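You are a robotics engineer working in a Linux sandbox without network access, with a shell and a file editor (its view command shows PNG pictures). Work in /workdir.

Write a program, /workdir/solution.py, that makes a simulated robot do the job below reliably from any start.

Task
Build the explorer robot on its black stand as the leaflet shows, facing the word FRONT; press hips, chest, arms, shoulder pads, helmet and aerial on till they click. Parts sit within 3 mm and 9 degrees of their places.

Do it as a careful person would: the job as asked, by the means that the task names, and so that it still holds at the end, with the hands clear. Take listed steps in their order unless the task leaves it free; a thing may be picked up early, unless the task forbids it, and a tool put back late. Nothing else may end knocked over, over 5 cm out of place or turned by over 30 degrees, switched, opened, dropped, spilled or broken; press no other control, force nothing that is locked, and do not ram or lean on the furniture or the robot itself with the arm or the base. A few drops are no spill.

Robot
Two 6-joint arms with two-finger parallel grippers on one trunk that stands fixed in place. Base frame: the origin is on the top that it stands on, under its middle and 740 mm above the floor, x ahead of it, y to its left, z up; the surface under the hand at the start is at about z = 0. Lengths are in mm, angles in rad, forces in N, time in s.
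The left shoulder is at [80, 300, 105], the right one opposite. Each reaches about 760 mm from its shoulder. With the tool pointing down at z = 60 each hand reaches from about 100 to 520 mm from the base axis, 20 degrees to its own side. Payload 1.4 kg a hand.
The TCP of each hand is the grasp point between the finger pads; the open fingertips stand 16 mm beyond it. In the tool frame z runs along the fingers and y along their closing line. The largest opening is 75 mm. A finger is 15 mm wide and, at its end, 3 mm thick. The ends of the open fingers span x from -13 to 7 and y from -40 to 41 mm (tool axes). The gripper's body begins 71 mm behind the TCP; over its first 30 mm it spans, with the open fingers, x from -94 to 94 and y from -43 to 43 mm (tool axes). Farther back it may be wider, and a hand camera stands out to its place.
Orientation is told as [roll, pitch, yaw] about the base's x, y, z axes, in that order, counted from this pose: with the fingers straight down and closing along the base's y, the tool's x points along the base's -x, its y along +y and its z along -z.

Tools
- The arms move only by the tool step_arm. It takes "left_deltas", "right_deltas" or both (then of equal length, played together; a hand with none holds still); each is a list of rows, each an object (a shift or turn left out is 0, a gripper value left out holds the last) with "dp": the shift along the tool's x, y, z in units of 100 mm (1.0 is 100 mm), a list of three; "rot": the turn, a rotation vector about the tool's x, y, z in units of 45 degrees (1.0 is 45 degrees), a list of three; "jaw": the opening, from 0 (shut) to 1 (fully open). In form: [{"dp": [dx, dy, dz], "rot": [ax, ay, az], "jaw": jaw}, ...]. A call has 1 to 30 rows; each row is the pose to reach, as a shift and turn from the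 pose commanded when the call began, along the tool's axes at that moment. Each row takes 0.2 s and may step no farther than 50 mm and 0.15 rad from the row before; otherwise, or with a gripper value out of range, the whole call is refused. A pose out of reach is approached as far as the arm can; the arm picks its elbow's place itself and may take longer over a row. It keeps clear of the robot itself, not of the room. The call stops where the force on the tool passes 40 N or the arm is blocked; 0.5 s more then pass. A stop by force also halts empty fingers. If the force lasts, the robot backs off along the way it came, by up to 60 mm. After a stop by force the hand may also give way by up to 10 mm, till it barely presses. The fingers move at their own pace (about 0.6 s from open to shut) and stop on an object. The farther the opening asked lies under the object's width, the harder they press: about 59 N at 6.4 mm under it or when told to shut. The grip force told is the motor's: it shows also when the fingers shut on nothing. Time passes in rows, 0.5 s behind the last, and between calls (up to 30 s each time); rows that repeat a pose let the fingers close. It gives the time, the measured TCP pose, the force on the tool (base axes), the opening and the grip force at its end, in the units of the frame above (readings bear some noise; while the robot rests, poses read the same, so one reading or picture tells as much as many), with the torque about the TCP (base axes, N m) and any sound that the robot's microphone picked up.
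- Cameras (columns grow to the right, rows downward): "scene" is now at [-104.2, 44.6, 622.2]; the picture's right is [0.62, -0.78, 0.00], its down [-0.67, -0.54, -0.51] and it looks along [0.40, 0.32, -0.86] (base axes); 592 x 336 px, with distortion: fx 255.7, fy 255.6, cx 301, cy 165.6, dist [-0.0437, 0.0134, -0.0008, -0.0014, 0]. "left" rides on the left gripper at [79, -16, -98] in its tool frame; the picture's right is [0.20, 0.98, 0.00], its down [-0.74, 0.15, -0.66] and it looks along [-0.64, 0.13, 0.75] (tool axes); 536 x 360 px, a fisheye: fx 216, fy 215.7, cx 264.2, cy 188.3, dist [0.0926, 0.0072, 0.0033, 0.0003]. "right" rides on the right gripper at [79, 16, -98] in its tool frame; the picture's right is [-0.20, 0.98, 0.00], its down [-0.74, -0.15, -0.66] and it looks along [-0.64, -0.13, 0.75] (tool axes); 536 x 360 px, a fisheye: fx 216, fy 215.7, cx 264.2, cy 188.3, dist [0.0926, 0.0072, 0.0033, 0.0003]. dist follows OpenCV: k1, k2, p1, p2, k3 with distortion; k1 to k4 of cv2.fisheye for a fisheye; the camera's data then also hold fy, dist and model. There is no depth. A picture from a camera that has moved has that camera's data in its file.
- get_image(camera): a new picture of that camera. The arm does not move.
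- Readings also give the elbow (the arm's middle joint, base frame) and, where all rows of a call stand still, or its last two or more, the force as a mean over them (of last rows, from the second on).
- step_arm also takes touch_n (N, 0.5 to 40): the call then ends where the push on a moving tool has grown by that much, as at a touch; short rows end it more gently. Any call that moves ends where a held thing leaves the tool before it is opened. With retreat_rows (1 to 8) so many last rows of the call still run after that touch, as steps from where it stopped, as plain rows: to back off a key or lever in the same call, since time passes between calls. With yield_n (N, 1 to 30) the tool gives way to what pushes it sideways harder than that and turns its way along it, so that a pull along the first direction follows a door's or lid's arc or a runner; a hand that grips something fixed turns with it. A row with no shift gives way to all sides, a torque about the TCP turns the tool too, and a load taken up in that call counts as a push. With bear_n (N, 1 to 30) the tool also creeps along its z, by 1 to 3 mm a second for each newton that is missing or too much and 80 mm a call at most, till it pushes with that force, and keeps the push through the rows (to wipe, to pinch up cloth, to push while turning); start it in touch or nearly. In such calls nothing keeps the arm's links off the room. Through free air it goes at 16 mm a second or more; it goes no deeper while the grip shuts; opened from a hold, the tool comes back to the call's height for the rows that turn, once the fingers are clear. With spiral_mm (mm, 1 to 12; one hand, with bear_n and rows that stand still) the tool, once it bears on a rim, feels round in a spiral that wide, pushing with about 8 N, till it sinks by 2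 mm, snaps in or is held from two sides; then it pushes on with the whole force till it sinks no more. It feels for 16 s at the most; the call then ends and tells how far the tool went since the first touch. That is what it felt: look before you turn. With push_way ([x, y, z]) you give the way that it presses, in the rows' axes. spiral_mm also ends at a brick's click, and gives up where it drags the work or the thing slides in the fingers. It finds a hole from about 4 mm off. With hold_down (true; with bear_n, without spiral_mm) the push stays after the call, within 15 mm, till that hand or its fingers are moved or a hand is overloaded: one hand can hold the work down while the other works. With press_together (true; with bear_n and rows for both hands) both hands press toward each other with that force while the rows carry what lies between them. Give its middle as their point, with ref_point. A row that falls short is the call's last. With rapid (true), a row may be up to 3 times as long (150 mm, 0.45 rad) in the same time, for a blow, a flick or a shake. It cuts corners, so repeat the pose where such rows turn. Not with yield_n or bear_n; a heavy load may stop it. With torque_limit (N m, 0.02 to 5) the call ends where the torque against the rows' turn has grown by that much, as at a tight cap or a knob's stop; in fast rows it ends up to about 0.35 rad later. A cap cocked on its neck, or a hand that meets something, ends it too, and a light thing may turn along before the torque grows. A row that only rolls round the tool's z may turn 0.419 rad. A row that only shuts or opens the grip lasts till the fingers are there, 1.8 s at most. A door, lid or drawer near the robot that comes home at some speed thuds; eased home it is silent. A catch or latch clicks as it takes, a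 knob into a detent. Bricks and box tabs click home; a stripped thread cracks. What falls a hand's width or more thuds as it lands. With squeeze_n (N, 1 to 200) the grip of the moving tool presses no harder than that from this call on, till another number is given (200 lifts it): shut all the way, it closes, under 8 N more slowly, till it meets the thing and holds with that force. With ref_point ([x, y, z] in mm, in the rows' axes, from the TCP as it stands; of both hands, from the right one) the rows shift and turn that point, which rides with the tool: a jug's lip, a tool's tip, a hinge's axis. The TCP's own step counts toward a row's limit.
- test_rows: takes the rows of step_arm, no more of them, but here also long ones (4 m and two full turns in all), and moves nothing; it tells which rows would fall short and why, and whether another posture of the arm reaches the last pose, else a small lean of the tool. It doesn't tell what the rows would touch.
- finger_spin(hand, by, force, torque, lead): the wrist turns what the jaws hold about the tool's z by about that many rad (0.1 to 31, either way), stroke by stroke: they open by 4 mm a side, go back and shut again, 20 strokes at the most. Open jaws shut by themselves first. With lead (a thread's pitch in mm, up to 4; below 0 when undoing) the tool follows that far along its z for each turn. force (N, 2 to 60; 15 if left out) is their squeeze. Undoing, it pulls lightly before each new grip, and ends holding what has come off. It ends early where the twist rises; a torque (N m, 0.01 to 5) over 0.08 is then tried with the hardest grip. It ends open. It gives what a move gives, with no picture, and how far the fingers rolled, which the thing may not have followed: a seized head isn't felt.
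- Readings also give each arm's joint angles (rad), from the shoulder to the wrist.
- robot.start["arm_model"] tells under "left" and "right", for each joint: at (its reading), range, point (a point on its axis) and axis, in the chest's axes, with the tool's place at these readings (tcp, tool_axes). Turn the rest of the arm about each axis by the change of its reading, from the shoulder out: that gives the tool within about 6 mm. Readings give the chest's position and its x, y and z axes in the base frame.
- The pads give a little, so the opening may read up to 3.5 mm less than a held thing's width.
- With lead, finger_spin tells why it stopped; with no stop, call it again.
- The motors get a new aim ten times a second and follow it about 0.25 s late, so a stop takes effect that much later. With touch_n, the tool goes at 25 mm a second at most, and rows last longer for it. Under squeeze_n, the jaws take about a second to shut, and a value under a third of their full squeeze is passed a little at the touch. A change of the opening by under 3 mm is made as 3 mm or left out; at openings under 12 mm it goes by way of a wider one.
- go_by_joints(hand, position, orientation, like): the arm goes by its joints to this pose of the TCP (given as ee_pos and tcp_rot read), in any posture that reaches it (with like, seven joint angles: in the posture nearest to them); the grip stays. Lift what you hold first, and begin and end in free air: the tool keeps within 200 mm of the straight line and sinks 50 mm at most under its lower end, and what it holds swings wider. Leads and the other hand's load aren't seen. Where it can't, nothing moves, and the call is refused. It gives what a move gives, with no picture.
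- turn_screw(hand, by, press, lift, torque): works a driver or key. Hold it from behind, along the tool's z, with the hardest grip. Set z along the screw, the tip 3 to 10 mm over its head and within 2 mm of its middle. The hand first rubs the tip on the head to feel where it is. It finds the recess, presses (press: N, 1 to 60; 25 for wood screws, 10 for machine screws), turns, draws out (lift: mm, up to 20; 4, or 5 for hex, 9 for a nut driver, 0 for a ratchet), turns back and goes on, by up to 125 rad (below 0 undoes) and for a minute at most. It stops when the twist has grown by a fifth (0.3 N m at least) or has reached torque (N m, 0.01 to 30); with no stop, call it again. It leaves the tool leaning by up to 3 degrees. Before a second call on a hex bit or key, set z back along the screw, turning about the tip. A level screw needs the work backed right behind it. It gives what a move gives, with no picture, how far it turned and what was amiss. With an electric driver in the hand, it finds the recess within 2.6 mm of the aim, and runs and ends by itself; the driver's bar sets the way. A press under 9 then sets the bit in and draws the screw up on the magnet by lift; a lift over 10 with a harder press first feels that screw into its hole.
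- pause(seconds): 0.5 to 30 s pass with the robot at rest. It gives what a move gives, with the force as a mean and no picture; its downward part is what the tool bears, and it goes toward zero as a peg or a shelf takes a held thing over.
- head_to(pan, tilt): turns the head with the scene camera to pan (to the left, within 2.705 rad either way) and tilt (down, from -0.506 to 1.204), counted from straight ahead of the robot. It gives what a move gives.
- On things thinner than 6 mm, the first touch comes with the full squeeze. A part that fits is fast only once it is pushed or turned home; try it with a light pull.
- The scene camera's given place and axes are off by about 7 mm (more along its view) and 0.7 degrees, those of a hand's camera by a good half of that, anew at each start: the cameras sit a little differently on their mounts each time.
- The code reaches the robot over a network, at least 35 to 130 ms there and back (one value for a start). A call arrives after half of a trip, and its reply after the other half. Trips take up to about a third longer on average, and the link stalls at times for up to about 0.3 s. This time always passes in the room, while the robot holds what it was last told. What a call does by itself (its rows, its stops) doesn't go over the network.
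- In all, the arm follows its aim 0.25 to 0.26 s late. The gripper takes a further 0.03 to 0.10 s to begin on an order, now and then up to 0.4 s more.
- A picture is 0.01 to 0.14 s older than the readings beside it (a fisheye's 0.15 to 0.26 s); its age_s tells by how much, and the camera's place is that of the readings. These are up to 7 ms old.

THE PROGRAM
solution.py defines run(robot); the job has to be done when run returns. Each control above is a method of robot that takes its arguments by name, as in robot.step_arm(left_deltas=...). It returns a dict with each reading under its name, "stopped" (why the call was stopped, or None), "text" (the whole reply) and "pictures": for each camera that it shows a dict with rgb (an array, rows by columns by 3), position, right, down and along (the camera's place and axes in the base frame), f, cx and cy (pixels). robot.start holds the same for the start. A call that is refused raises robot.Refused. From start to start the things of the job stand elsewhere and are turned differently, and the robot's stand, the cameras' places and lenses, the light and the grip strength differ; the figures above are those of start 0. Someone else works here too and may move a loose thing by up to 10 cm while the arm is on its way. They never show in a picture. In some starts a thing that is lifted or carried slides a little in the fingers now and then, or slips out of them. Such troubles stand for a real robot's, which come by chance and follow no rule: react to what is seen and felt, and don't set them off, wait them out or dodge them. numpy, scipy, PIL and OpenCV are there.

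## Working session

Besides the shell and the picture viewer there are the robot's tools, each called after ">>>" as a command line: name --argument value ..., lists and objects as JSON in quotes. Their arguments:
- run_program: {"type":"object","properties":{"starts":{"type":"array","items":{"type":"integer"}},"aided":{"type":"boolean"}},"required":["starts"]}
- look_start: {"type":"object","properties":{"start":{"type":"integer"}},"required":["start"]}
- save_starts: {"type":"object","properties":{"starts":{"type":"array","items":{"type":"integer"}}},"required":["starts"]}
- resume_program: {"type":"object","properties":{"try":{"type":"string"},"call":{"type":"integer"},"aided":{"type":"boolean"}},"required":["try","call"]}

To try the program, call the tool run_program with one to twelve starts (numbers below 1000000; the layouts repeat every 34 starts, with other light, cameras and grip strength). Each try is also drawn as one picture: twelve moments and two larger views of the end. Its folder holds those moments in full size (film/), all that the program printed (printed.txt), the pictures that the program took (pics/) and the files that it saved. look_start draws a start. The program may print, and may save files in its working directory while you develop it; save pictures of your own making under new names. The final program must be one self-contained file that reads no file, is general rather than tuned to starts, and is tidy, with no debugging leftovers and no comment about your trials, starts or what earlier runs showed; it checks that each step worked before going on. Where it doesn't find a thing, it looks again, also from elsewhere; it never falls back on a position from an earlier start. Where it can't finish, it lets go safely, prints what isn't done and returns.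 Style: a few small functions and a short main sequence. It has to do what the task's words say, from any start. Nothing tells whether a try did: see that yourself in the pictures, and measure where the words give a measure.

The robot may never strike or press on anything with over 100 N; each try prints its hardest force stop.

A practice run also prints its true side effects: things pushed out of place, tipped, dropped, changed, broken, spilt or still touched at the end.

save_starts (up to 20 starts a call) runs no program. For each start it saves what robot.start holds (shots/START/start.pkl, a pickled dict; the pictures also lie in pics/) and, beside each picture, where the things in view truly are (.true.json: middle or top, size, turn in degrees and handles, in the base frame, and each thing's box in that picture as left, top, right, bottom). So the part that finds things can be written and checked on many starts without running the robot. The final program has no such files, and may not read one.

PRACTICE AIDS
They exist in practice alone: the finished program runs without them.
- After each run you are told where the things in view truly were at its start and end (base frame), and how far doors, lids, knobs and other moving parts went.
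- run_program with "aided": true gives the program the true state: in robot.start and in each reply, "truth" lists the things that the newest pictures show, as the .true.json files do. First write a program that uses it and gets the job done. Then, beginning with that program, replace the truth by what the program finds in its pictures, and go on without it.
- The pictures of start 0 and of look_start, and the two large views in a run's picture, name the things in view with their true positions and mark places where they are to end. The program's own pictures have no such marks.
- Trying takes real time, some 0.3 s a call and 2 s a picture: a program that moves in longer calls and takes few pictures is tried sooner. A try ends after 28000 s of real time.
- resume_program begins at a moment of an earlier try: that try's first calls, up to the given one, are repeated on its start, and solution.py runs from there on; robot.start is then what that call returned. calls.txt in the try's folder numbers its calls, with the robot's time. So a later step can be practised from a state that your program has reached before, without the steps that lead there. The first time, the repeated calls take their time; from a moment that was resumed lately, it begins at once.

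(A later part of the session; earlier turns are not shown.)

```bash
cd /workdir; cat kin.py cam.py calib.py shapes.py
```

```text
import numpy as np
from scipy.spatial.transform import Rotation as Rot
DOWN = np.diag([-1.0, 1.0, -1.0])
SIDE = {"left": 1.0, "right": -1.0}
LIMITS = np.array([[-2.583, 3.019], [-1.536, 2.059], [0.035, 3.054], [-1.536, 1.536], [0.035, 3.107], [-2.059, 2.059]])
def rx(a):
    c, s = np.cos(a), np.sin(a)
    return np.array([[1, 0, 0], [0, c, -s], [0, s, c]])
def ry(a):
    c, s = np.cos(a), np.sin(a)
    return np.array([[c, 0, s], [0, 1, 0], [-s, 0, c]])
def rz(a):
    c, s = np.cos(a), np.sin(a)
    return np.array([[c, -s, 0], [s, c, 0], [0, 0, 1]])
def pose(R=np.eye(3), p=(0, 0, 0)):
    T = np.eye(4); T[:3, :3] = R; T[:3, 3] = p
    return T
def inv(T):
    return pose(T[:3, :3].T, -T[:3, :3].T @ T[:3, 3])
def rotvec(R): return Rot.from_matrix(R[:3,:3]).as_rotvec()
def chain(q, hand='left'):
    s = SIDE[hand]
    base = np.array([60.0, 300 * s, 105]); A = rz(-s * q[0])
    sh = base + A @ [20, 0, 0]
    el = sh + A @ ry(q[1]) @ [0, 0, 264]
    wr = el + A @ ry(q[1] + q[2] - np.pi / 2) @ [245, 0, 60]
    B = A @ ry(q[1] + q[2] + q[3] - np.pi)
    w2 = wr + B @ [0, 0, -74]
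    C = B @ rx(s * (q[4] - np.pi / 2)) @ rz(s * q[5])
    T = pose(C @ DOWN, w2 + C @ [-44, 0, -166.25])
    pts = np.array([base, sh, el, wr, w2, w2])
    axes = np.array([[0, 0, -s], A[:, 1], A[:, 1], A[:, 1], s * B[:, 0], s * C[:, 2]])
    return T, pts, axes
def fk(q, hand='left'): return chain(q, hand)[0]
def jac(q, hand='left'):
    T, pts, axes = chain(q, hand)
    return np.vstack([np.cross(axes, T[:3, 3] - pts).T, axes.T])
def ik(T, hand='left'):
    s = SIDE[hand]
    C = T[:3, :3] @ DOWN
    w2 = T[:3, 3] - C @ [-44, 0, -166.25] - [60.0, 300 * s, 105]
    yaw = np.arctan2(w2[1], w2[0])
    M = rz(-yaw) @ C
    phi = np.arctan2(M[0, 2], M[2, 2]); e = np.arcsin(np.clip(-M[1, 2], -1, 1)); f = np.arctan2(M[1, 0], M[1, 1])
    wr = rz(-yaw) @ w2 - ry(phi) @ [0, 0, -74] - [20, 0, 0]
    d = np.hypot(wr[0], wr[2]); L = np.hypot(245, 60)
    c = (d * d - 264 ** 2 - L * L) / (2 * 264 * L)
    if abs(c) > 1: return None
    bend = np.arccos(c)
    q2 = np.arctan2(wr[0], wr[2]) - np.arctan2(L * np.sin(bend), 264 + L * np.cos(bend))
    q3 = bend + np.arctan2(60, 245)
    return np.array([-s * yaw, q2, q3, phi + np.pi - q2 - q3, s * e + np.pi / 2, s * f])
def margin(q):
    return -1 if q is None else min((q - LIMITS[:, 0]).min(), (LIMITS[:, 1] - q).min())
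def tool(yaw, pitch, roll=0):
    return rz(np.radians(yaw)) @ ry(-np.radians(pitch)) @ rx(np.radians(roll)) @ DOWN
def readpose(r, hand='left'):
    return pose(Rot.from_euler('xyz', r[hand + '_tcp_rot']).as_matrix() @ DOWN, r[hand + '_ee_pos'])
def readq(r, hand='left'):
    return np.delete(r[hand + '_joint angles'], 2)
import numpy as np, cv2, copy
from kin import *
GRID = 20.0
class Picture:
    def __init__(self, data):
        self.rgb = data["rgb"].astype(np.float32)
        self.focal = np.array([data["f"], data["fy"]]); self.centre = np.array([data["cx"], data["cy"]])
        self.dist = np.array(data["dist"], float); self.fisheye = data["model"] == "fisheye"
        axes = np.array([data["right"], data["down"], data["along"]], float).T
        u, _, vt = np.linalg.svd(axes)
        self.told = pose(u @ vt, data["position"]); self.pose = self.told.copy()
    tints = own = info = None; blockers = ()
    def shows(self, uv, rim=3):
        return ((uv > rim) & (uv < np.array(self.rgb.shape[1::-1]) - 1 - rim)).all(-1)
    def pixels(self, v):
        k = self.dist
        if self.fisheye:
            r = np.hypot(v[..., 0], v[..., 1]) + 1e-9
            a = np.arctan2(r, v[..., 2]); a2 = a * a
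            n = v[..., :2] * (a * (1 + a2 * (k[0] + a2 * (k[1] + a2 * (k[2] + a2 * k[3])))) / r)[..., None]
        else:
            z = np.maximum(v[..., 2], 1e-3)
            x, y = v[..., 0] / z, v[..., 1] / z; r2 = np.minimum(x * x + y * y, 4)
            g = 1 + r2 * (k[0] + r2 * (k[1] + r2 * k[4]))
            n = np.stack([x * g + 2 * k[2] * x * y + k[3] * (r2 + 2 * x * x), y * g + k[2] * (r2 + 2 * y * y) + 2 * k[3] * x * y], -1)
        return n * self.focal + self.centre
    def project(self, P, T=None):
        T = self.pose if T is None else T
        return self.pixels((P - T[:3, 3]) @ T[:3, :3])
    def rays(self, uv):
        n = (np.asarray(uv, float) - self.centre) / self.focal; k = self.dist
        if self.fisheye:
            d = np.hypot(n[..., 0], n[..., 1]) + 1e-9; a = np.minimum(d, 1.5)
            for _ in range(5):
                a2 = a * a
                a = a - (a * (1 + a2 * (k[0] + a2 * (k[1] + a2 * (k[2] + a2 * k[3])))) - d) / (1 + a2 * (3 * k[0] + a2 * (5 * k[1] + a2 * (7 * k[2] + 9 * a2 * k[3]))))
            return np.concatenate([n * (np.sin(a) / d)[..., None], np.cos(a)[..., None]], -1)
        v = np.concatenate([n, np.ones(n.shape[:-1] + (1,))], -1)
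        for _ in range(8):
            v[..., :2] += (np.asarray(uv) - self.pixels(v)) / self.focal
        return v / np.linalg.norm(v, axis=-1, keepdims=True)
    def on_level(self, uv, z=0.0):
        d = self.rays(uv) @ self.pose[:3, :3].T
        return self.pose[:3, 3] + d * ((z - self.pose[2, 3]) / np.minimum(d[..., 2:], -1e-6))
def sample(im, uv):
    sh = uv.shape[:-1]
    m = np.ascontiguousarray(uv.reshape(-1, 1, 2) if len(sh) != 2 else uv, np.float32)
    return cv2.remap(im, m, None, cv2.INTER_LINEAR, borderMode=cv2.BORDER_REPLICATE).reshape(sh + im.shape[2:])
def matmask(pic):
    L = np.log(cv2.GaussianBlur(pic.rgb, (0, 0), 1.2) + 6)
    gr, bg = L[..., 1] - L[..., 0], L[..., 2] - L[..., 1]
    return ((gr > 0.16) & (bg > -0.45) & (bg < 0.03)).astype(np.uint8)
def ridges(pic):
    """unit rays of points on the grid lines and normals of planes through line and camera"""
    mask = cv2.erode(matmask(pic), np.ones((5, 5), np.uint8))
    g = np.log(cv2.GaussianBlur(pic.rgb @ np.float32([.3, .4, .3]), (0, 0), 1.1) + 6)
    d = lambda im, x, y: cv2.Sobel(im, cv2.CV_32F, x, y, ksize=3) / (8 if x + y == 1 else 4)
    gx, gy, xx, yy, xy = d(g, 1, 0), d(g, 0, 1), d(g, 2, 0), d(g, 0, 2), d(g, 1, 1)
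    a, b = (cv2.GaussianBlur(t, (0, 0), 0.7) for t in ((xx - yy) / 2, xy))
    lam = (xx + yy) / 2 - np.hypot(a, b)
    y, x = np.nonzero((mask > 0) & (lam < -0.004) & (np.hypot(a, b) > -0.3 * lam))
    w = -lam * (lam < 0) * mask
    a2, b2 = (cv2.GaussianBlur(t * w, (0, 0), 2.0)[y, x] for t in (a, b))
    ang = 0.5 * np.arctan2(-b2, -a2); n = np.stack([np.cos(ang), np.sin(ang)], 1)
    t = -(gx[y, x] * n[:, 0] + gy[y, x] * n[:, 1]) / lam[y, x]
    ok = np.abs(t) < 0.55
    uv = (np.stack([x, y], 1) + n * t[:, None])[ok]; n = n[ok]
    r = pic.rays(uv); m = np.cross(r, pic.rays(uv + n[:, ::-1] * [1, -1]))
    return r, m / np.linalg.norm(m, axis=1, keepdims=True), -lam[y, x][ok], uv
def turn(w): return Rot.from_rotvec(w).as_matrix()
def level(R, r, m, w):
    for s in (0.2, 0.12, 0.08, 0.05, 0.05, 0.04, 0.04):
        M = m @ R.T; ax = (np.abs(M[:, 1]) < np.abs(M[:, 0])).astype(int)
        e = M[np.arange(len(M)), ax]; J = np.cross(M, np.eye(3)[ax])
        W = w / (1 + (e / s) ** 2) ** 2 * ((r @ R[2]) < -0.15)
        R = turn(-np.linalg.solve(J.T * W @ J + 1e-3 * np.eye(3), J.T * W @ e)) @ R
    return R
def gridterms(T, r, m):
    D = r @ T[:3, :3].T; M = m @ T[:3, :3].T; i = np.arange(len(r))
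    ax = (np.abs(M[:, 0]) < np.abs(M[:, 1])).astype(int)   # coordinate that is constant along the line
    h = T[2, 3]; s = -h / np.minimum(D[:, 2], -1e-3)
    off = D[i, ax] * s; c = T[ax, 3] + off
    e = (c + GRID / 2) % GRID - GRID / 2
    N = np.eye(3)[ax] * h + np.outer(off, [0, 0, 1]); rho = np.hypot(h, off); N /= rho[:, None]
    k = 216 / s
    res = e * h / rho * k; gap = GRID * h / rho * k
    J = np.hstack([N * k[:, None], np.cross(D, N) * 216])
    ok = (D[:, 2] < -0.1) & (gap > 5) & (np.abs(M[i, 1 - ax]) < 0.2)
    return res, J, gap, ok, c, ax
def shifted(T, d): return pose(turn(d[3:]) @ T[:3, :3], T[:3, 3] + d[:3])
def gridfit(T, r, m, w, scales=(3, 2, 2, 1.2, 1.2, 0.7, 0.7, 0.5, 0.5)):
    for s in scales:
        res, J, gap, ok, c, ax = gridterms(T, r, m)
        W = w * ok * (gap > 4 * s) / (1 + (res / s) ** 2) ** 2
        H = J.T * W @ J
        T = shifted(T, -np.linalg.solve(H + np.diag([.1] * 3 + [3000] * 3), J.T * W @ res))
    res, J, gap, ok, c, ax = gridterms(T, r, m)
    return T, H, float((w * ok * (np.abs(res) < 0.7)).sum()), float((w*ok).sum())
def gridpose(pic, T, wide=True):
    r, m, w, uv = ridges(pic); w = np.minimum(w / 0.015, 1)
    if len(r) < 100: return None
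    R = level(T[:3, :3], r, m, w); best = None
    for tilt in ([0,0,0],[.015,0,0],[-.015,0,0],[0,.015,0],[0,-.015,0]):
        T1 = pose(turn(tilt)@R, T[:3, 3]); res, J, gap, ok, c, ax = gridterms(T1, r, m)
        ok &= gap > 9
        hs = np.arange(-25, 25.1, 1.0) + T[2, 3]; off = (c - T[ax, 3]) / T[2, 3]
        Z = np.array([np.exp(2j * np.pi / GRID * (T[a, 3] + np.outer(hs, off[ok & (ax == a)]))) @ w[ok & (ax == a)] for a in (0, 1)])
        k = np.abs(Z).sum(0).argmax()
        T1[:3, 3] = [*(T[:2, 3] - np.angle(Z[:, k]) * GRID / 2 / np.pi), hs[k]]
        out = gridfit(T1, r, m, w)
        if best is None or out[2] > best[2]: best = out
    return best
from cam import *

class Calibration:
    """Where an arm's tool and camera truly are, learnt from the mat's grid.

    Unknowns, six of each: joint offsets, joint play, give under gravity, place of the trunk, camera mount."""
    SPREAD = np.array([.035] * 6 + [.003, .001, .001, .002, .001, .001] + [1e-5, .006, .004, .006, .008, 1e-5]
                      + [60, 60, 3, .005, .008, .15] + [4] * 3 + [.005] * 3)

    def __init__(self, hand, mount):
        self.hand, self.mount0 = hand, mount
        self.x = np.zeros(30); self.x[[13, 15, 16, 22]] = .006, .005, .01, -.017; self.cov = np.diag(self.SPREAD ** 2)
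        self.prior = np.diag(self.SPREAD ** -2.0); self.pull = self.prior @ self.x
        self.seen = []

    def terms(self, q, push):
        T, points, axes = chain(q, self.hand)
        lever = np.cross((T @ [-40, 0, -110, 1])[:3] - points, [0, 0, -1])
        load = np.einsum("ij,ij->i", lever, axes) / [1, 300, 300, 100, 100, 100]
        return np.hstack([np.eye(6), np.diag(np.tanh(push / .004)), np.diag(load)])

    def trunk(self):
        return shifted(np.eye(4), self.x[18:24])

    def mount(self):
        return shifted(self.mount0, self.x[24:])

    def tool(self, q, push=np.zeros(6)):
        return self.trunk() @ fk(q + self.terms(q, push) @ self.x[:18], self.hand)

    def joints(self, T, push=np.zeros(6)):
        q = ik(inv(self.trunk()) @ T, self.hand)
        return None if q is None else q - self.terms(q, push) @ self.x[:18]

    def camera(self, q, B):
        T, points, axes = chain(q + B @ self.x[:18], self.hand)
        C = T @ self.mount()
        J = np.zeros((6, 30))
        J[:, :18] = np.vstack([np.cross(axes, C[:3, 3] - points).T, axes.T]) @ B
        J[:, 18:24] = np.eye(6); J[:3, 21:24] = np.cross(np.eye(3), C[:3, 3]).T
        J[:3, 24:27] = J[3:, 27:] = T[:3, :3]
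        return self.trunk() @ C, J

    def pin_mount(self, mount):
        """Takes in where the camera sees the point between the fingers."""
        A = np.zeros((3, 30)); A[:, 24:27] = np.eye(3); A[:, 27:] = np.cross(self.mount0[:3, 3], np.eye(3)).T
        self.prior += A.T @ A / .15 ** 2; self.pull += A.T @ A[:, 24:] @ difference(mount, self.mount0) / .15 ** 2
        self.solve()

    def learn(self, q, push, C, cov):
        self.seen = self.seen[-79:] + [(q, self.terms(q, push), C, np.linalg.inv(cov + NOISE))]
        self.solve()

    def solve(self):
        for _ in range(2):
            H, g = self.prior.copy(), self.pull - self.prior @ self.x
            for q, B, C, W in self.seen:
                model, J = self.camera(q, B)
                e = difference(C, model)
                W = W / (1 + e @ W @ e / 25)
                H += J.T @ W @ J; g += J.T @ W @ e
            self.cov = np.linalg.inv(H); self.x = self.x + self.cov @ g

NOISE = np.diag(np.array([.6] * 3 + [.003] * 3) ** 2)
def difference(A, B):
    return np.r_[A[:3, 3] - B[:3, 3], rotvec(A[:3, :3] @ B[:3, :3].T)]

def grid_pose(pic, C, mat):
    """The camera's pose by the mat's grid, to within whole squares, and its covariance; None where too little of it shows."""
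    out = gridpose(pic, inv(mat) @ C)
    if out is None or out[2] < 200 or out[2] < .66 * out[3]:
        return None
    A = np.kron(np.eye(2), mat[:3, :3])
    return mat @ out[0], A @ np.linalg.inv(out[1] + np.diag([.01] * 3 + [100] * 3)) @ A.T * 4

def unwrap(cal, pic, mat):
    """Picks the grid's square by the calibration: the pose, its misfit, and by how much the next square is worse."""
    C, J = cal.camera(pic.q, cal.terms(pic.q, pic.push))
    T, cov = pic.grid
    W = np.linalg.inv(J @ cal.cov @ J.T + NOISE + cov)
    near = np.rint(mat[:3, :2].T @ (C - T)[:3, 3] / GRID)
    poses = [pose(p=mat[:3, :2] @ (near + [i, j]) * GRID) @ T for i in (-1, 0, 1) for j in (-1, 0, 1)]
    misfit = np.array([difference(U, C) @ W @ difference(U, C) for U in poses])
    return poses[misfit.argmin()], misfit.min(), np.sort(misfit)[1] - misfit.min()

def find_mat(pic, C):
    """A frame on the mat's grid, fixed so that the camera of this picture stands where it is thought to."""
    r, m, w, uv = ridges(pic)
    lines = np.cross(m @ C[:3, :3].T, [0, 0, 1])
    frame = pose(rz(np.angle(np.minimum(w, .015) @ np.exp(4j * np.arctan2(lines[:, 1], lines[:, 0]))) / 4), (0, 0, .3))
    guess = inv(frame) @ C
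    T = gridpose(pic, guess)[0]
    return pose(p=C[:3, 3] * [1, 1, 0]) @ pose(rz(-difference(T, guess)[5])) @ pose(p=-(frame @ T)[:3, 3] * [1, 1, 0]) @ frame
from calib import *
from scipy.spatial import ConvexHull

# Each paint's tint on an upright face (log red/green, log blue/green, log brightness, all against the mat's colour)
# and how far hue and brightness stray from that.
TINTS = {"white": (0, -.03, .3, .07, .4), "grey": (-.04, -.02, -.15, .07, .35), "black": (-.03, .02, -.85, .08, .35),
         "purple": (.44, .7, -.2, .2, .6), "orange": (.52, -.58, -.25, .17, .6), "blue": (-.68, .19, -.3, .16, .6),
         "yellow": (.14, -.92, 0, .18, .6), "green": (-.27, -.56, -.25, .13, .6), "mat": (-.32, -.09, -.7, .07, .5),
         "wood": (.13, -.22, -.05, .055, .6), "visor": (-.5, .2, -.6, .3, .5), "hole": (0, 0, -1.3, .3, .6), "any": (0, 0, 0, 9, 9)}
PAINTS, PALETTE = list(TINTS), np.float32(list(TINTS.values()))
MAT, WOOD, HOLE, ANY = (PAINTS.index(name) for name in ("mat", "wood", "hole", "any"))

def likeness(tints, paint, rise=None):
    """From 0 to 1, how like a paint the tints are; rise is the upward part of the face's normal, if that is known."""
    p = PALETTE[paint]
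    shade = tints[..., 2] - p[..., 2] - .55 * (.5 if rise is None else rise)
    d = ((tints[..., 0] - p[..., 0]) ** 2 + (tints[..., 1] - p[..., 1]) ** 2) / p[..., 3] ** 2
    return (1 + (d + (shade / p[..., 4]) ** 2 * (.3 if rise is None else 1)) / 6) ** -2

def tint(pic, mat_colour):
    logs = np.log(cv2.GaussianBlur(pic.rgb, (0, 0), .7) / mat_colour * [.7, 1, .9] + .08)
    red, blue = logs[..., 0] - logs[..., 1], logs[..., 2] - logs[..., 1]
    red = np.where(pic.rgb[..., 0] > 245, np.maximum(red, np.minimum(-.6 * blue, .13)), red)
    pic.tints = np.dstack([red, blue, logs.mean(-1)]).astype(np.float32)

def ring(z, wx, wy, c=0.0, x=0.0, y=0.0):
    """Corners of a level rectangle, cut off by c."""
    a, b = wx / 2, wy / 2
    return [(x + i * u, y + j * v, z) for u, v in ([(a - c, b), (a, b - c)] if c else [(a, b)]) for i in (-1, 1) for j in (-1, 1)]

def disc(z, d, x=0.0, y=0.0):
    return [(x + d / 2 * np.cos(a), y + d / 2 * np.sin(a), z) for a in np.arange(16) * np.pi / 8]

def block(z0, z1, *size, **at):
    return ring(z0, *size, **at) + ring(z1, *size, **at)

def rod(z0, z1, d, **at):
    return disc(z0, d, **at) + disc(z1, d, **at)

def peg(z0, z1, w, tip, **at):
    return block(z0, z1 - tip, w, w, **at) + ring(z1, w - 2 * tip * .6, w - 2 * tip * .6, **at)

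class Shape:
    """A union of painted convex solids."""

    def __init__(self, *solids):
        self.solids = solids
        self.points = np.vstack([p for _, p in solids]).astype(float)
        planes, first, paint, edges, start = [], [], [], [], 0
        for name, points in solids:
            hull = ConvexHull(points)
            alike = (np.abs(hull.equations[:, None] - hull.equations) < [.02, .02, .02, .3]).all(-1)
            faces, face = np.unique(alike.argmax(1), return_inverse=True)
            for i, corners in enumerate(hull.simplices):
                for k, j in enumerate(hull.neighbors[i]):
                    if face[i] < face[j]:
                        edges.append([*np.delete(corners, k) + start, face[i] + len(planes), face[j] + len(planes)])
            first.append(len(planes)); planes += list(hull.equations[faces]); paint += [PAINTS.index(name)] * len(faces)
            start += len(points)
        self.planes, self.first, self.paint, self.edges = map(np.array, (planes, first, paint, edges))
        self.solid = np.searchsorted(self.first, np.arange(len(planes)), "right") - 1
        self.low, self.high = self.points.min(0), self.points.max(0)
        ends = self.points[self.edges[:, :2]]
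        dots = np.vstack([np.linspace(a, b, int(np.linalg.norm(b - a) / 7) + 2) for a, b in ends])
        self.dots = dots[np.unique(np.rint(dots / 3), axis=0, return_index=True)[1]]
        self.middle, self.radius = (self.low + self.high) / 2, np.linalg.norm(self.high - self.low) / 2

    def cast(self, T, origin, rays):
        """Distance along each ray to the shape standing at T (inf for a miss), and the face that it meets."""
        o, r = (origin - T[:3, 3]) @ T[:3, :3], rays @ T[:3, :3]
        reach, face = np.full(len(r), np.inf), np.zeros(len(r), int)
        v = self.middle - o
        near = np.nonzero(v @ v - np.maximum(r @ v, 0) ** 2 < self.radius ** 2)[0]
        if len(near):
            slope = (r[near] @ self.planes[:, :3].T).astype(np.float32) + np.float32(1e-9)
            t = -(self.planes[:, :3] @ o + self.planes[:, 3]).astype(np.float32) / slope
            enter = np.where(slope < 0, t, -np.inf)
            a = np.maximum.reduceat(enter, self.first, 1)
            a[(a > np.minimum.reduceat(np.where(slope > 0, t, np.inf), self.first, 1)) | (a < 0)] = np.inf
            reach[near] = a.min(1)
            face[near] = np.where(self.solid == a.argmin(1)[:, None], enter, -np.inf).argmax(1)
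        return reach, face

    def gap(self, T, points):
        """How far points lie outside the shape (at least); below zero inside."""
        local = (points - T[:3, 3]) @ T[:3, :3]
        return np.maximum.reduceat(local @ self.planes[:, :3].T + self.planes[:, 3], self.first, -1).min(-1)

def apply(T, points):
    return points @ T[:3, :3].T + T[:3, 3]

def unit(v):
    return v / np.linalg.norm(v, axis=-1, keepdims=True)

FINGER = [(14.7, -3.8, 6.3, .1, 2.6), (8.7, -11, 6.1, .3, 3.8), (-6.3, -23.3, 6, .6, 5.9), (-23.3, -33.7, 8.6, .5, 9.1),
          (-46.3, -51, 9.4, 1.1, 17.4), (-63, -56, 11, 1, 24)]

from functools import lru_cache

def finger_solids(width, count):
    cuts = [[[(x, s * (width / 2 + gap + t), z) for x in (a, b) for t in (0, thick)] for z, a, b, gap, thick in FINGER] for s in (-1, 1)]
    return [("any", c[k] + c[k + 1]) for c in cuts for k in range(count)]

@lru_cache(100)
def gripper(width):
    """The fingers at an opening, and the body behind them, in the tool frame."""
    return Shape(*finger_solids(width, 5), ("any", block(-100, -63, 106, max(86, width + 50), x=-41)))

LENS = pose(np.array([[.203, -.738, -.643], [.979, .153, .133], [0, -.657, .754]]), (79, -16, -98))
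WRIST = Shape(("any", apply(LENS, np.array(block(-24, 3, 24, 24)))), ("any", block(-135, -100, 76, 30, x=34, y=-16)),
              ("any", rod(-200, -100, 72, x=-44)))
BODY = Shape(("any", rod(0, 150, 110, x=60, y=300)), ("any", block(0, 4, 76, 216, x=50, y=300)), ("any", rod(0, 600, 120, x=-12, y=-8)))
```

```bash
cd /workdir; cat fit.py parts.py
```

```text
from shapes import *

class Outline:
    """Points on the edges of a shape that a picture can show, each with the paints expected on its two sides."""

    def __init__(self, shape, T, pic, others=(), spacing=3.0):
        eye = pic.pose[:3, 3]; self.pic = pic; shape = pic.own or shape
        facing = shape.planes @ (inv(T) @ pic.pose[:, 3]) > 0
        a, b, f, g = shape.edges.T
        sharp = np.einsum("ij,ij->i", shape.planes[f, :3], shape.planes[g, :3]) < .9
        a, b, f, g = shape.edges[(facing[f] != facing[g]) | (facing[f] & sharp)].T
        corners = pic.project(apply(T, shape.points))
        count = np.minimum(np.linalg.norm(corners[a] - corners[b], axis=1) / spacing + .65, 60).astype(int)
        part = (np.arange(count.sum()) - np.repeat(np.cumsum(count) - count, count) + .5) / np.repeat(count, count)
        a, b, f = (np.repeat(v, count) for v in (a, b, f))
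        P = apply(T, shape.points[a] + (shape.points[b] - shape.points[a]) * part[:, None])
        along = unit(shape.points[b] - shape.points[a]) @ T[:3, :3].T
        ray, far = unit(P - eye), np.linalg.norm(P - eye, axis=1)
        side = unit(np.cross(ray, along) + 1e-9)
        rays = unit(np.vstack([ray - side * .002, ray + side * .002]))
        reach, face = shape.cast(T, eye, rays)
        paint, own = np.where(reach < np.inf, shape.paint[face], ANY), reach < np.inf
        for other, U in [*others, *pic.blockers]:
            d, k = other.cast(U, eye, rays)
            paint, own, reach = np.where(d < reach, other.paint[k], paint), own & (reach <= d), np.minimum(d, reach)
        reach, face, paint, own = (v.reshape(2, -1) for v in (reach, face, paint, own))
        mine = own & (shape.solid[face] == shape.solid[f])
        seen = mine.any(0) & (mine | (reach > far * .985)).all(0)
        flush = own.all(0) & (paint[0] == paint[1]) & ((shape.planes[face[0], :3] * shape.planes[face[1], :3]).sum(1) > .9)
        uv = pic.project(P)
        keep = seen & ~flush & pic.shows(uv)
        self.points, self.uv, self.paint, self.source = P[keep], uv[keep], paint[:, keep], (a[keep], b[keep], part[keep])
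        step = pic.project(P + along * .1)[keep] - self.uv
        across = pic.project(P + side * .1)[keep] - self.uv
        self.normal = unit(step[:, ::-1] * [1, -1] + 1e-12)
        gain = (across * self.normal).sum(1) * 10
        self.normal *= np.sign(gain)[:, None]
        self.slope = side[keep] * np.abs(gain)[:, None]
        self.weight = np.where(self.paint[0] == self.paint[1], .3, 1.0)

    def motion(self, pivot):
        """Pixels that each edge point moves across its edge for a shift, and a turn about pivot, of the shape."""
        return np.hstack([self.slope, np.cross(self.points - pivot, self.slope)])

    def profile(self, reach):
        """How well the picture shows each edge at half-pixel steps across it."""
        n = int(2 * reach); s = np.arange(-n - 5, n + 6) / 2
        uv = self.uv[:, None] + self.normal[:, None] * s[:, None]
        along = self.normal[:, None, ::-1] * [1, -1]
        c = sum(sample(self.pic.rgb, uv + k * along) for k in (-1, 0, 1)) / 3
        cut = lambda v, k: v[:, 5 + k:v.shape[1] - 5 + k]
        level = np.sqrt(cut(c, 0).sum(-1) + 30) * .8
        fine, wide = (np.linalg.norm(cut(c, k) - cut(c, -k), axis=-1) / level for k in (2, 5))
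        peak = cut(np.pad(fine, ((0, 0), (5, 5)), "edge"), -2) + cut(np.pad(fine, ((0, 0), (5, 5)), "edge"), 2)
        strong = np.minimum(fine, wide) * np.clip(2 * fine / (peak + 1e-3), 0, 1.5) ** 2
        score = strong / (strong + 1.5)
        if self.pic.tints is not None:
            tints = sample(self.pic.tints, uv)
            for k, way in ((0, -4), (1, 4)):
                mine, facing = self.paint[k, :, None], self.paint[1 - k, :, None]
                like = likeness(cut(tints, way), np.where(mine == ANY, facing, mine))
                score *= np.where(mine == ANY, 1 - .5 * like * (facing != ANY), np.minimum(.15 + 1.4 * like, 1))
        return score, fine

    def misses(self, reach):
        """Pixels from each edge point to the edge that the picture shows, and how far that can be trusted."""
        score, fine = self.profile(reach + .5)
        s = (np.arange(fine.shape[1]) - fine.shape[1] // 2) / 2
        l, m, r = fine[:, :-2], fine[:, 1:-1], fine[:, 2:]
        value = score[:, 1:-1] * (m >= l) * (m > r)
        i, k = np.arange(len(m)), (value / (1 + (s[1:-1] / reach) ** 2)).argmax(1)
        l, m, r = l[i, k], m[i, k], r[i, k]
        return s[1:-1][k] + np.clip((r - l) / (2 * m - l - r + 1e-6), -1, 1) / 4, value[i, k] * self.weight

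def moved(T, d, pivot):
    return pose(p=pivot + d[:3]) @ pose(turn(d[3:])) @ pose(p=-pivot) @ T

def search(shape, T, pics, axes, spans, others=(), pivot=None, steps=7):
    """The best pose on a lattice about T; axes are the six-vectors of shift and turn along which it spans."""
    pivot = apply(T, shape.middle) if pivot is None else pivot
    lattice = np.stack(np.meshgrid(*[np.linspace(-s, s, 2 * steps + 1) for s in spans]), -1).reshape(-1, len(spans)) @ axes
    total = np.zeros(len(lattice))
    for pic in pics:
        line = Outline(shape, T, pic, others, 4.0)
        if len(line.uv):
            offset = np.rint(2 * line.motion(pivot) @ lattice.T).astype(int)
            n = min(np.abs(offset).max() + 1, 120)
            score = line.profile(n / 2)[0]
            width = int(n / steps / 2) * 2 + 1
            score = cv2.blur(cv2.dilate(score, np.ones((1, width), np.uint8)), (width, 1))
            total += line.weight @ np.take_along_axis(score, np.clip(offset, -n, n) + n, 1)
    return moved(T, lattice[total.argmax()], pivot)

def refine(shape, T, pics, info, others=(), anchor=None, reaches=(3, 2, 1.5, 1.5)):
    """Fits the edges; info (6 by 6) ties the pose to anchor. Gives the pose, the share of edges found and their number."""
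    anchor = T if anchor is None else anchor
    for reach in reaches:
        pivot = T[:3, 3]; J, e, w, full = [np.zeros((0, 6))], [[]], [[]], [[]]
        for pic in pics:
            line = Outline(shape, T, pic, others)
            if len(line.uv):
                miss, trust = line.misses(reach)
                J.append(line.motion(pivot)); e.append(miss); w.append(trust); full.append(line.weight)
        J, e, w, full = (np.concatenate(v) for v in (J, e, w, full))
        d, off = np.zeros(6), difference(anchor, T)
        for scale in (reach / 2, reach / 3, reach / 3):
            W = w / (1 + ((e - J @ d) / scale) ** 2) ** 2
            d = np.linalg.solve(J.T * W @ J + info, J.T * W @ e + info @ off)
        T = moved(T, d, pivot)
    return T, float(W.sum() / (full.sum() + 3)), float(full.sum())

LEVEL = np.eye(6)[[0, 1, 5]]
STANDING = np.diag([1e-2, 1e-2, 1e4, 1e7, 1e7, 3.0])
LEANING = np.diag([1e-2, 1e-2, 3, 300, 300, 3.0])
from fit import *

from functools import cached_property

X, Y, Z = np.eye(3)
MAT_TOP, RACK_FLOOR = .3, 4.0
SLANT = [unit(X + Y), unit(X - Y)]

class Kind:
    """A sort of part: its shape, and where it can be gripped as (point, closing axis, width, drawback)."""

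    def __init__(self, name, solids, grips=(), turns=1, mouth=0, shy=0):
        self.name, self.shape, self.grips, self.turns = name, Shape(*solids), grips, turns
        self.mouth, self.shy, self.round = np.array([0, 0, mouth]), X * shy, turns > 4
        self.paints = np.setdiff1d(self.shape.paint, [HOLE])

    @cached_property
    def inside(self):
        """Points that fill the part."""
        points = np.random.default_rng(0).uniform(self.shape.low, self.shape.high, (20000, 3))
        return points[self.shape.gap(np.eye(4), points) < 0]

    @cached_property
    def rests(self):
        """The poses in which it can lie on the table, the steadiest first."""
        shape, found = self.shape, []
        centre = self.inside.mean(0) * ([0, 0, 1] if self.round else 1)
        for normal in ConvexHull(shape.points).equations[:, :3]:
            R = Rot.align_vectors([-Z], [normal])[0].as_matrix()
            points = (shape.points - centre) @ R.T
            height = -points[:, 2].min()
            foot = ConvexHull(points[points[:, 2] < .4 - height, :2], qhull_options="QJ")
            lean = -foot.equations[:, 2].max() / height
            if lean > .02:
                found.append((-lean, len(found), pose(R, (0, 0, height) - R @ centre * Z)))
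        rests = []
        for _, _, T in sorted(found):
            if all(T[2, :3] @ rz(2 * np.pi * k / self.turns) @ U[2, :3] < .965 for U in rests for k in range(self.turns)):
                rests.append(T)
        return rests

class Thing:
    def __init__(self, kind, T):
        self.kind, self.shape, self.pose = kind, kind.shape, T

    @property
    def middle(self):
        return apply(self.pose, self.shape.middle)

    @property
    def upright(self):
        return self.pose[2, 2] > .97

    @property
    def freedom(self):
        """How firmly a fit is held to the thing's pose: one that lies, or stands in a hole, may lean."""
        return STANDING if self.upright and self.pose[2, 3] < 2 else LEANING

def socket(z, width):
    return "hole", block(z, z + .05, width, width)

def bore(z, width, **at):
    return "hole", rod(z, z + .05, width, **at)

def arm_kind(name, s):
    x = s * 18.2
    return Kind(name, [("white", block(63, 75, 17, 16.6, x=s * .5)), ("white", block(18, 75, 18, 18, 1.4, x=x)),
                       ("white", block(0, 18, 20, 45, 3.3, x=x, y=-11.5)), ("grey", block(0, 22, 20, 20, 2.6, x=x, y=-44)),
                       socket(75, 7.9), bore(22, 8.6, x=x, y=-44)],
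                [((s * 6, 0, 68), Y, 18, 0), ((x, 0, 62), Y, 18, 1), ((s * 9.6, 0, 69), X, 35, 1), ((x, 0, 40), Y, 18, 4)], mouth=63, shy=s * .6)

BOOT = Kind("boot", [("purple", block(0, 8.8, 28, 44, 3, y=-4) + ring(16, 24, 26, 2.5, y=1)),
                     ("grey", block(0, 4.8, 22, 9.3, 2, y=-29.4) + ring(8.8, 22, 3.2, 1.5, y=-27.8)), socket(16, 10.3)],
            [((0, 0, 7), X, 28, 0), ((0, -8, 6), Y, 52, 8)])
KNEE = [(s * w / 2, y, z) for z, w, out in ((24, 9, -15), (33, 17.5, -20.6), (43.6, 12.4, -15.7)) for y in (out, -11.5) for s in (-1, 1)]
SHIN = Kind("shin", [("white", ring(0, 28, 29, 4) + ring(15.5, 28, 31, 4, y=1) + ring(44, 22.3, 23.4, 3.2)), ("purple", KNEE), socket(44, 10.3)],
            [((0, 0, 14), X, 28, 0), ((0, 1, 12), Y, 31, 6)])
THIGH = Kind("thigh", [("grey", ring(0, 22, 22, 4) + ring(18, 26, 26, 4) + ring(36, 22, 22, 4)), socket(36, 10.3)],
             [((0, 0, 18), X, 26, 0), ((0, 0, 18), Y, 26, 0)], 4)
HIPS = Kind("hips", [("white", block(0, 12, 68, 28, 4) + ring(20, 58.5, 26.4, 4)), ("white", peg(20, 50, 11.6, 2.5)),
                     ("orange", block(2, 16.5, 15.6, 6, y=-14.6))],
            [((0, -1.8, 10), Y, 31.6, 0), ((0, 0, 33), X, 11.6, 1), ((0, 0, 33), Y, 11.6, 1)])
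WAIST = Kind("waist", [("black", ring(0, 30, 22, 4) + ring(8, 34, 26, 4) + ring(16, 30, 22, 4)), socket(16, 12.3)],
             [((0, 0, 8), X, 34, 0), ((0, 0, 8), Y, 26, 0)], 2)
CHEST = Kind("chest", [("purple", ring(0, 45.5, 30, 4) + ring(26, 60, 36, 5, y=-1) + ring(46, 56, 30, 5)), ("grey", peg(46, 58, 9.6, 2.4)),
                       ("white", block(20, 35.5, 23.5, 6, y=-18.1)), ("grey", block(6, 12, 24, 28, y=30)), ("grey", peg(12, 24.5, 7.2, 2.5, y=32.3))]
             + [("grey", solid) for s in (-1, 1) for solid in (block(14, 30, 19, 20, x=s * 36.8), peg(30, 53.7, 7.1, 2.4, x=s * 39))],
             [((0, -2, 30), Y, 38, 0), ((0, 0, 53), X, 9.6, 3), ((0, 0, 53), Y, 9.6, 3), ((38, 0, 24), Y, 20, 6), ((-38, 0, 24), Y, 20, 6)])
RIGHT_ARM, LEFT_ARM = arm_kind("right arm", -1), arm_kind("left arm", 1)
PAD = Kind("shoulder pad", [("orange", block(0, 10, 20, 28, 3) + ring(16, 14.3, 18.5, 3))], [((0, 0, 7), X, 20, 0), ((0, 0, 7), Y, 28, 0)], 2)
BACKPACK = Kind("backpack", [("grey", block(0, 22, 59, 24, 4)), bore(22, 16.8, x=18), bore(22, 16.8, x=-18)],
                [((0, 0, 14), X, 59, 0), ((0, 0, 14), Y, 24, 0), ((0, 6, 16), X, 59, 1), ((0, -6, 16), X, 59, 1)], 2)
TANK = Kind("tank", [("blue", disc(0, 13.5) + rod(1.3, 36.2, 16) + disc(42.2, 9.2)), ("grey", rod(42.2, 46, 5))], [((0, 0, 32), X, 16, 0)], 24)
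HELMET = Kind("helmet", [("white", ring(0, 24.3, 24.3, 4.3) + block(8, 23, 32, 30, 4.7) + ring(30, 22.4, 22.4, 4.4)), ("white", peg(30, 38.4, 6.1, 2)),
                         ("visor", block(11.2, 20, 22, 5, y=-14.6))],
              [((0, 0, 15), X, 32, 0), ((0, -1, 15), Y, 32, 0)] + [((0, 0, 15), axis, 37.2, 4) for axis in SLANT])
RODS = [[(s * x, y, z) for x, z in ((8.2, 7.6), (5.6, 10), (23.9, 24.8), (21.3, 27.4)) for y in (-2.1, 2.1)] for s in (-1, 1)]
AERIAL = Kind("aerial", [("orange", block(0, 13.6, 16, 16, 2))] + [("orange", solid) for solid in RODS],
              [((0, 0, 8), Y, 16, 0), ((0, 0, 14.5), Y, 16, 1)], 2)
FLAG = Kind("flag", [("grey", rod(0, 88, 8)), ("green", [(x, y, z) for y in (-.5, .5) for x, z in ((4, 63), (4, 86), (32, 74.5))])],
            [((0, 0, 48), rz(a) @ X, 8, 0) for a in np.radians(range(0, 180, 15))])
LANTERN = Kind("lantern", [("black", rod(0, 26.7, 7.8)), ("yellow", rod(26.7, 44, 14)), ("yellow", disc(44, 14) + rod(52.4, 57, 22))],
               [((0, 0, 36), X, 14, 1), ((0, 0, 55), X, 22, 0)], 24)
STAND = Kind("stand", [("black", ring(0, 132, 96, 17, y=-4) + ring(16, 124.4, 88.4, 15, y=-4))] + [("grey", peg(16, 124.2, 9.5, 3, x=x)) for x in (-21, 21)])
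LEAFLET = Kind("leaflet", [("white", [(x, y, z) for x in (-210, 210) for y, z in ((-96, 0), (96, 0), (50, 265), (45, 265))])])
RACK = Kind("rack", [("black", block(0, 20, 28, 96, 3)), bore(20, 9.4, y=32), bore(20, 9.4, y=-32)], turns=2)

# The leaflet's steps: the part's kind, the step that carries it (None: the stand), its seat on that,
# how far above the seat it begins to engage, and whether it clicks.
STEPS = [(BOOT, None, (-21, 0, 16), 108, False), (BOOT, None, (21, 0, 16), 108, False),
         (SHIN, None, (-21, 0, 32), 92, False), (SHIN, None, (21, 0, 32), 92, False),
         (THIGH, None, (-21, 0, 76), 48, False), (THIGH, None, (21, 0, 76), 48, False),
         (HIPS, None, (0, 0, 112), 12, True), (WAIST, 6, (0, 0, 20), 30, False), (CHEST, 6, (0, 0, 36), 14, True),
         (RIGHT_ARM, 8, (-39, 0, -33), 23.7, True), (LEFT_ARM, 8, (39, 0, -33), 23.7, True),
         (PAD, 8, (-39, 0, 42), 11.7, True), (PAD, 8, (39, 0, 42), 11.7, True),
         (BACKPACK, 8, (0, 32.3, 12), 12.5, False), (TANK, 13, (-18, 0, 8), 14, False), (TANK, 13, (18, 0, 8), 14, False),
         (HELMET, 8, (0, 0, 46), 12, True), (AERIAL, 16, (0, 0, 30), 8.4, True),
         (FLAG, 9, (-18.2, -44, 6), 16, False), (LANTERN, 10, (18.2, -44, 6), 16, False)]
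```

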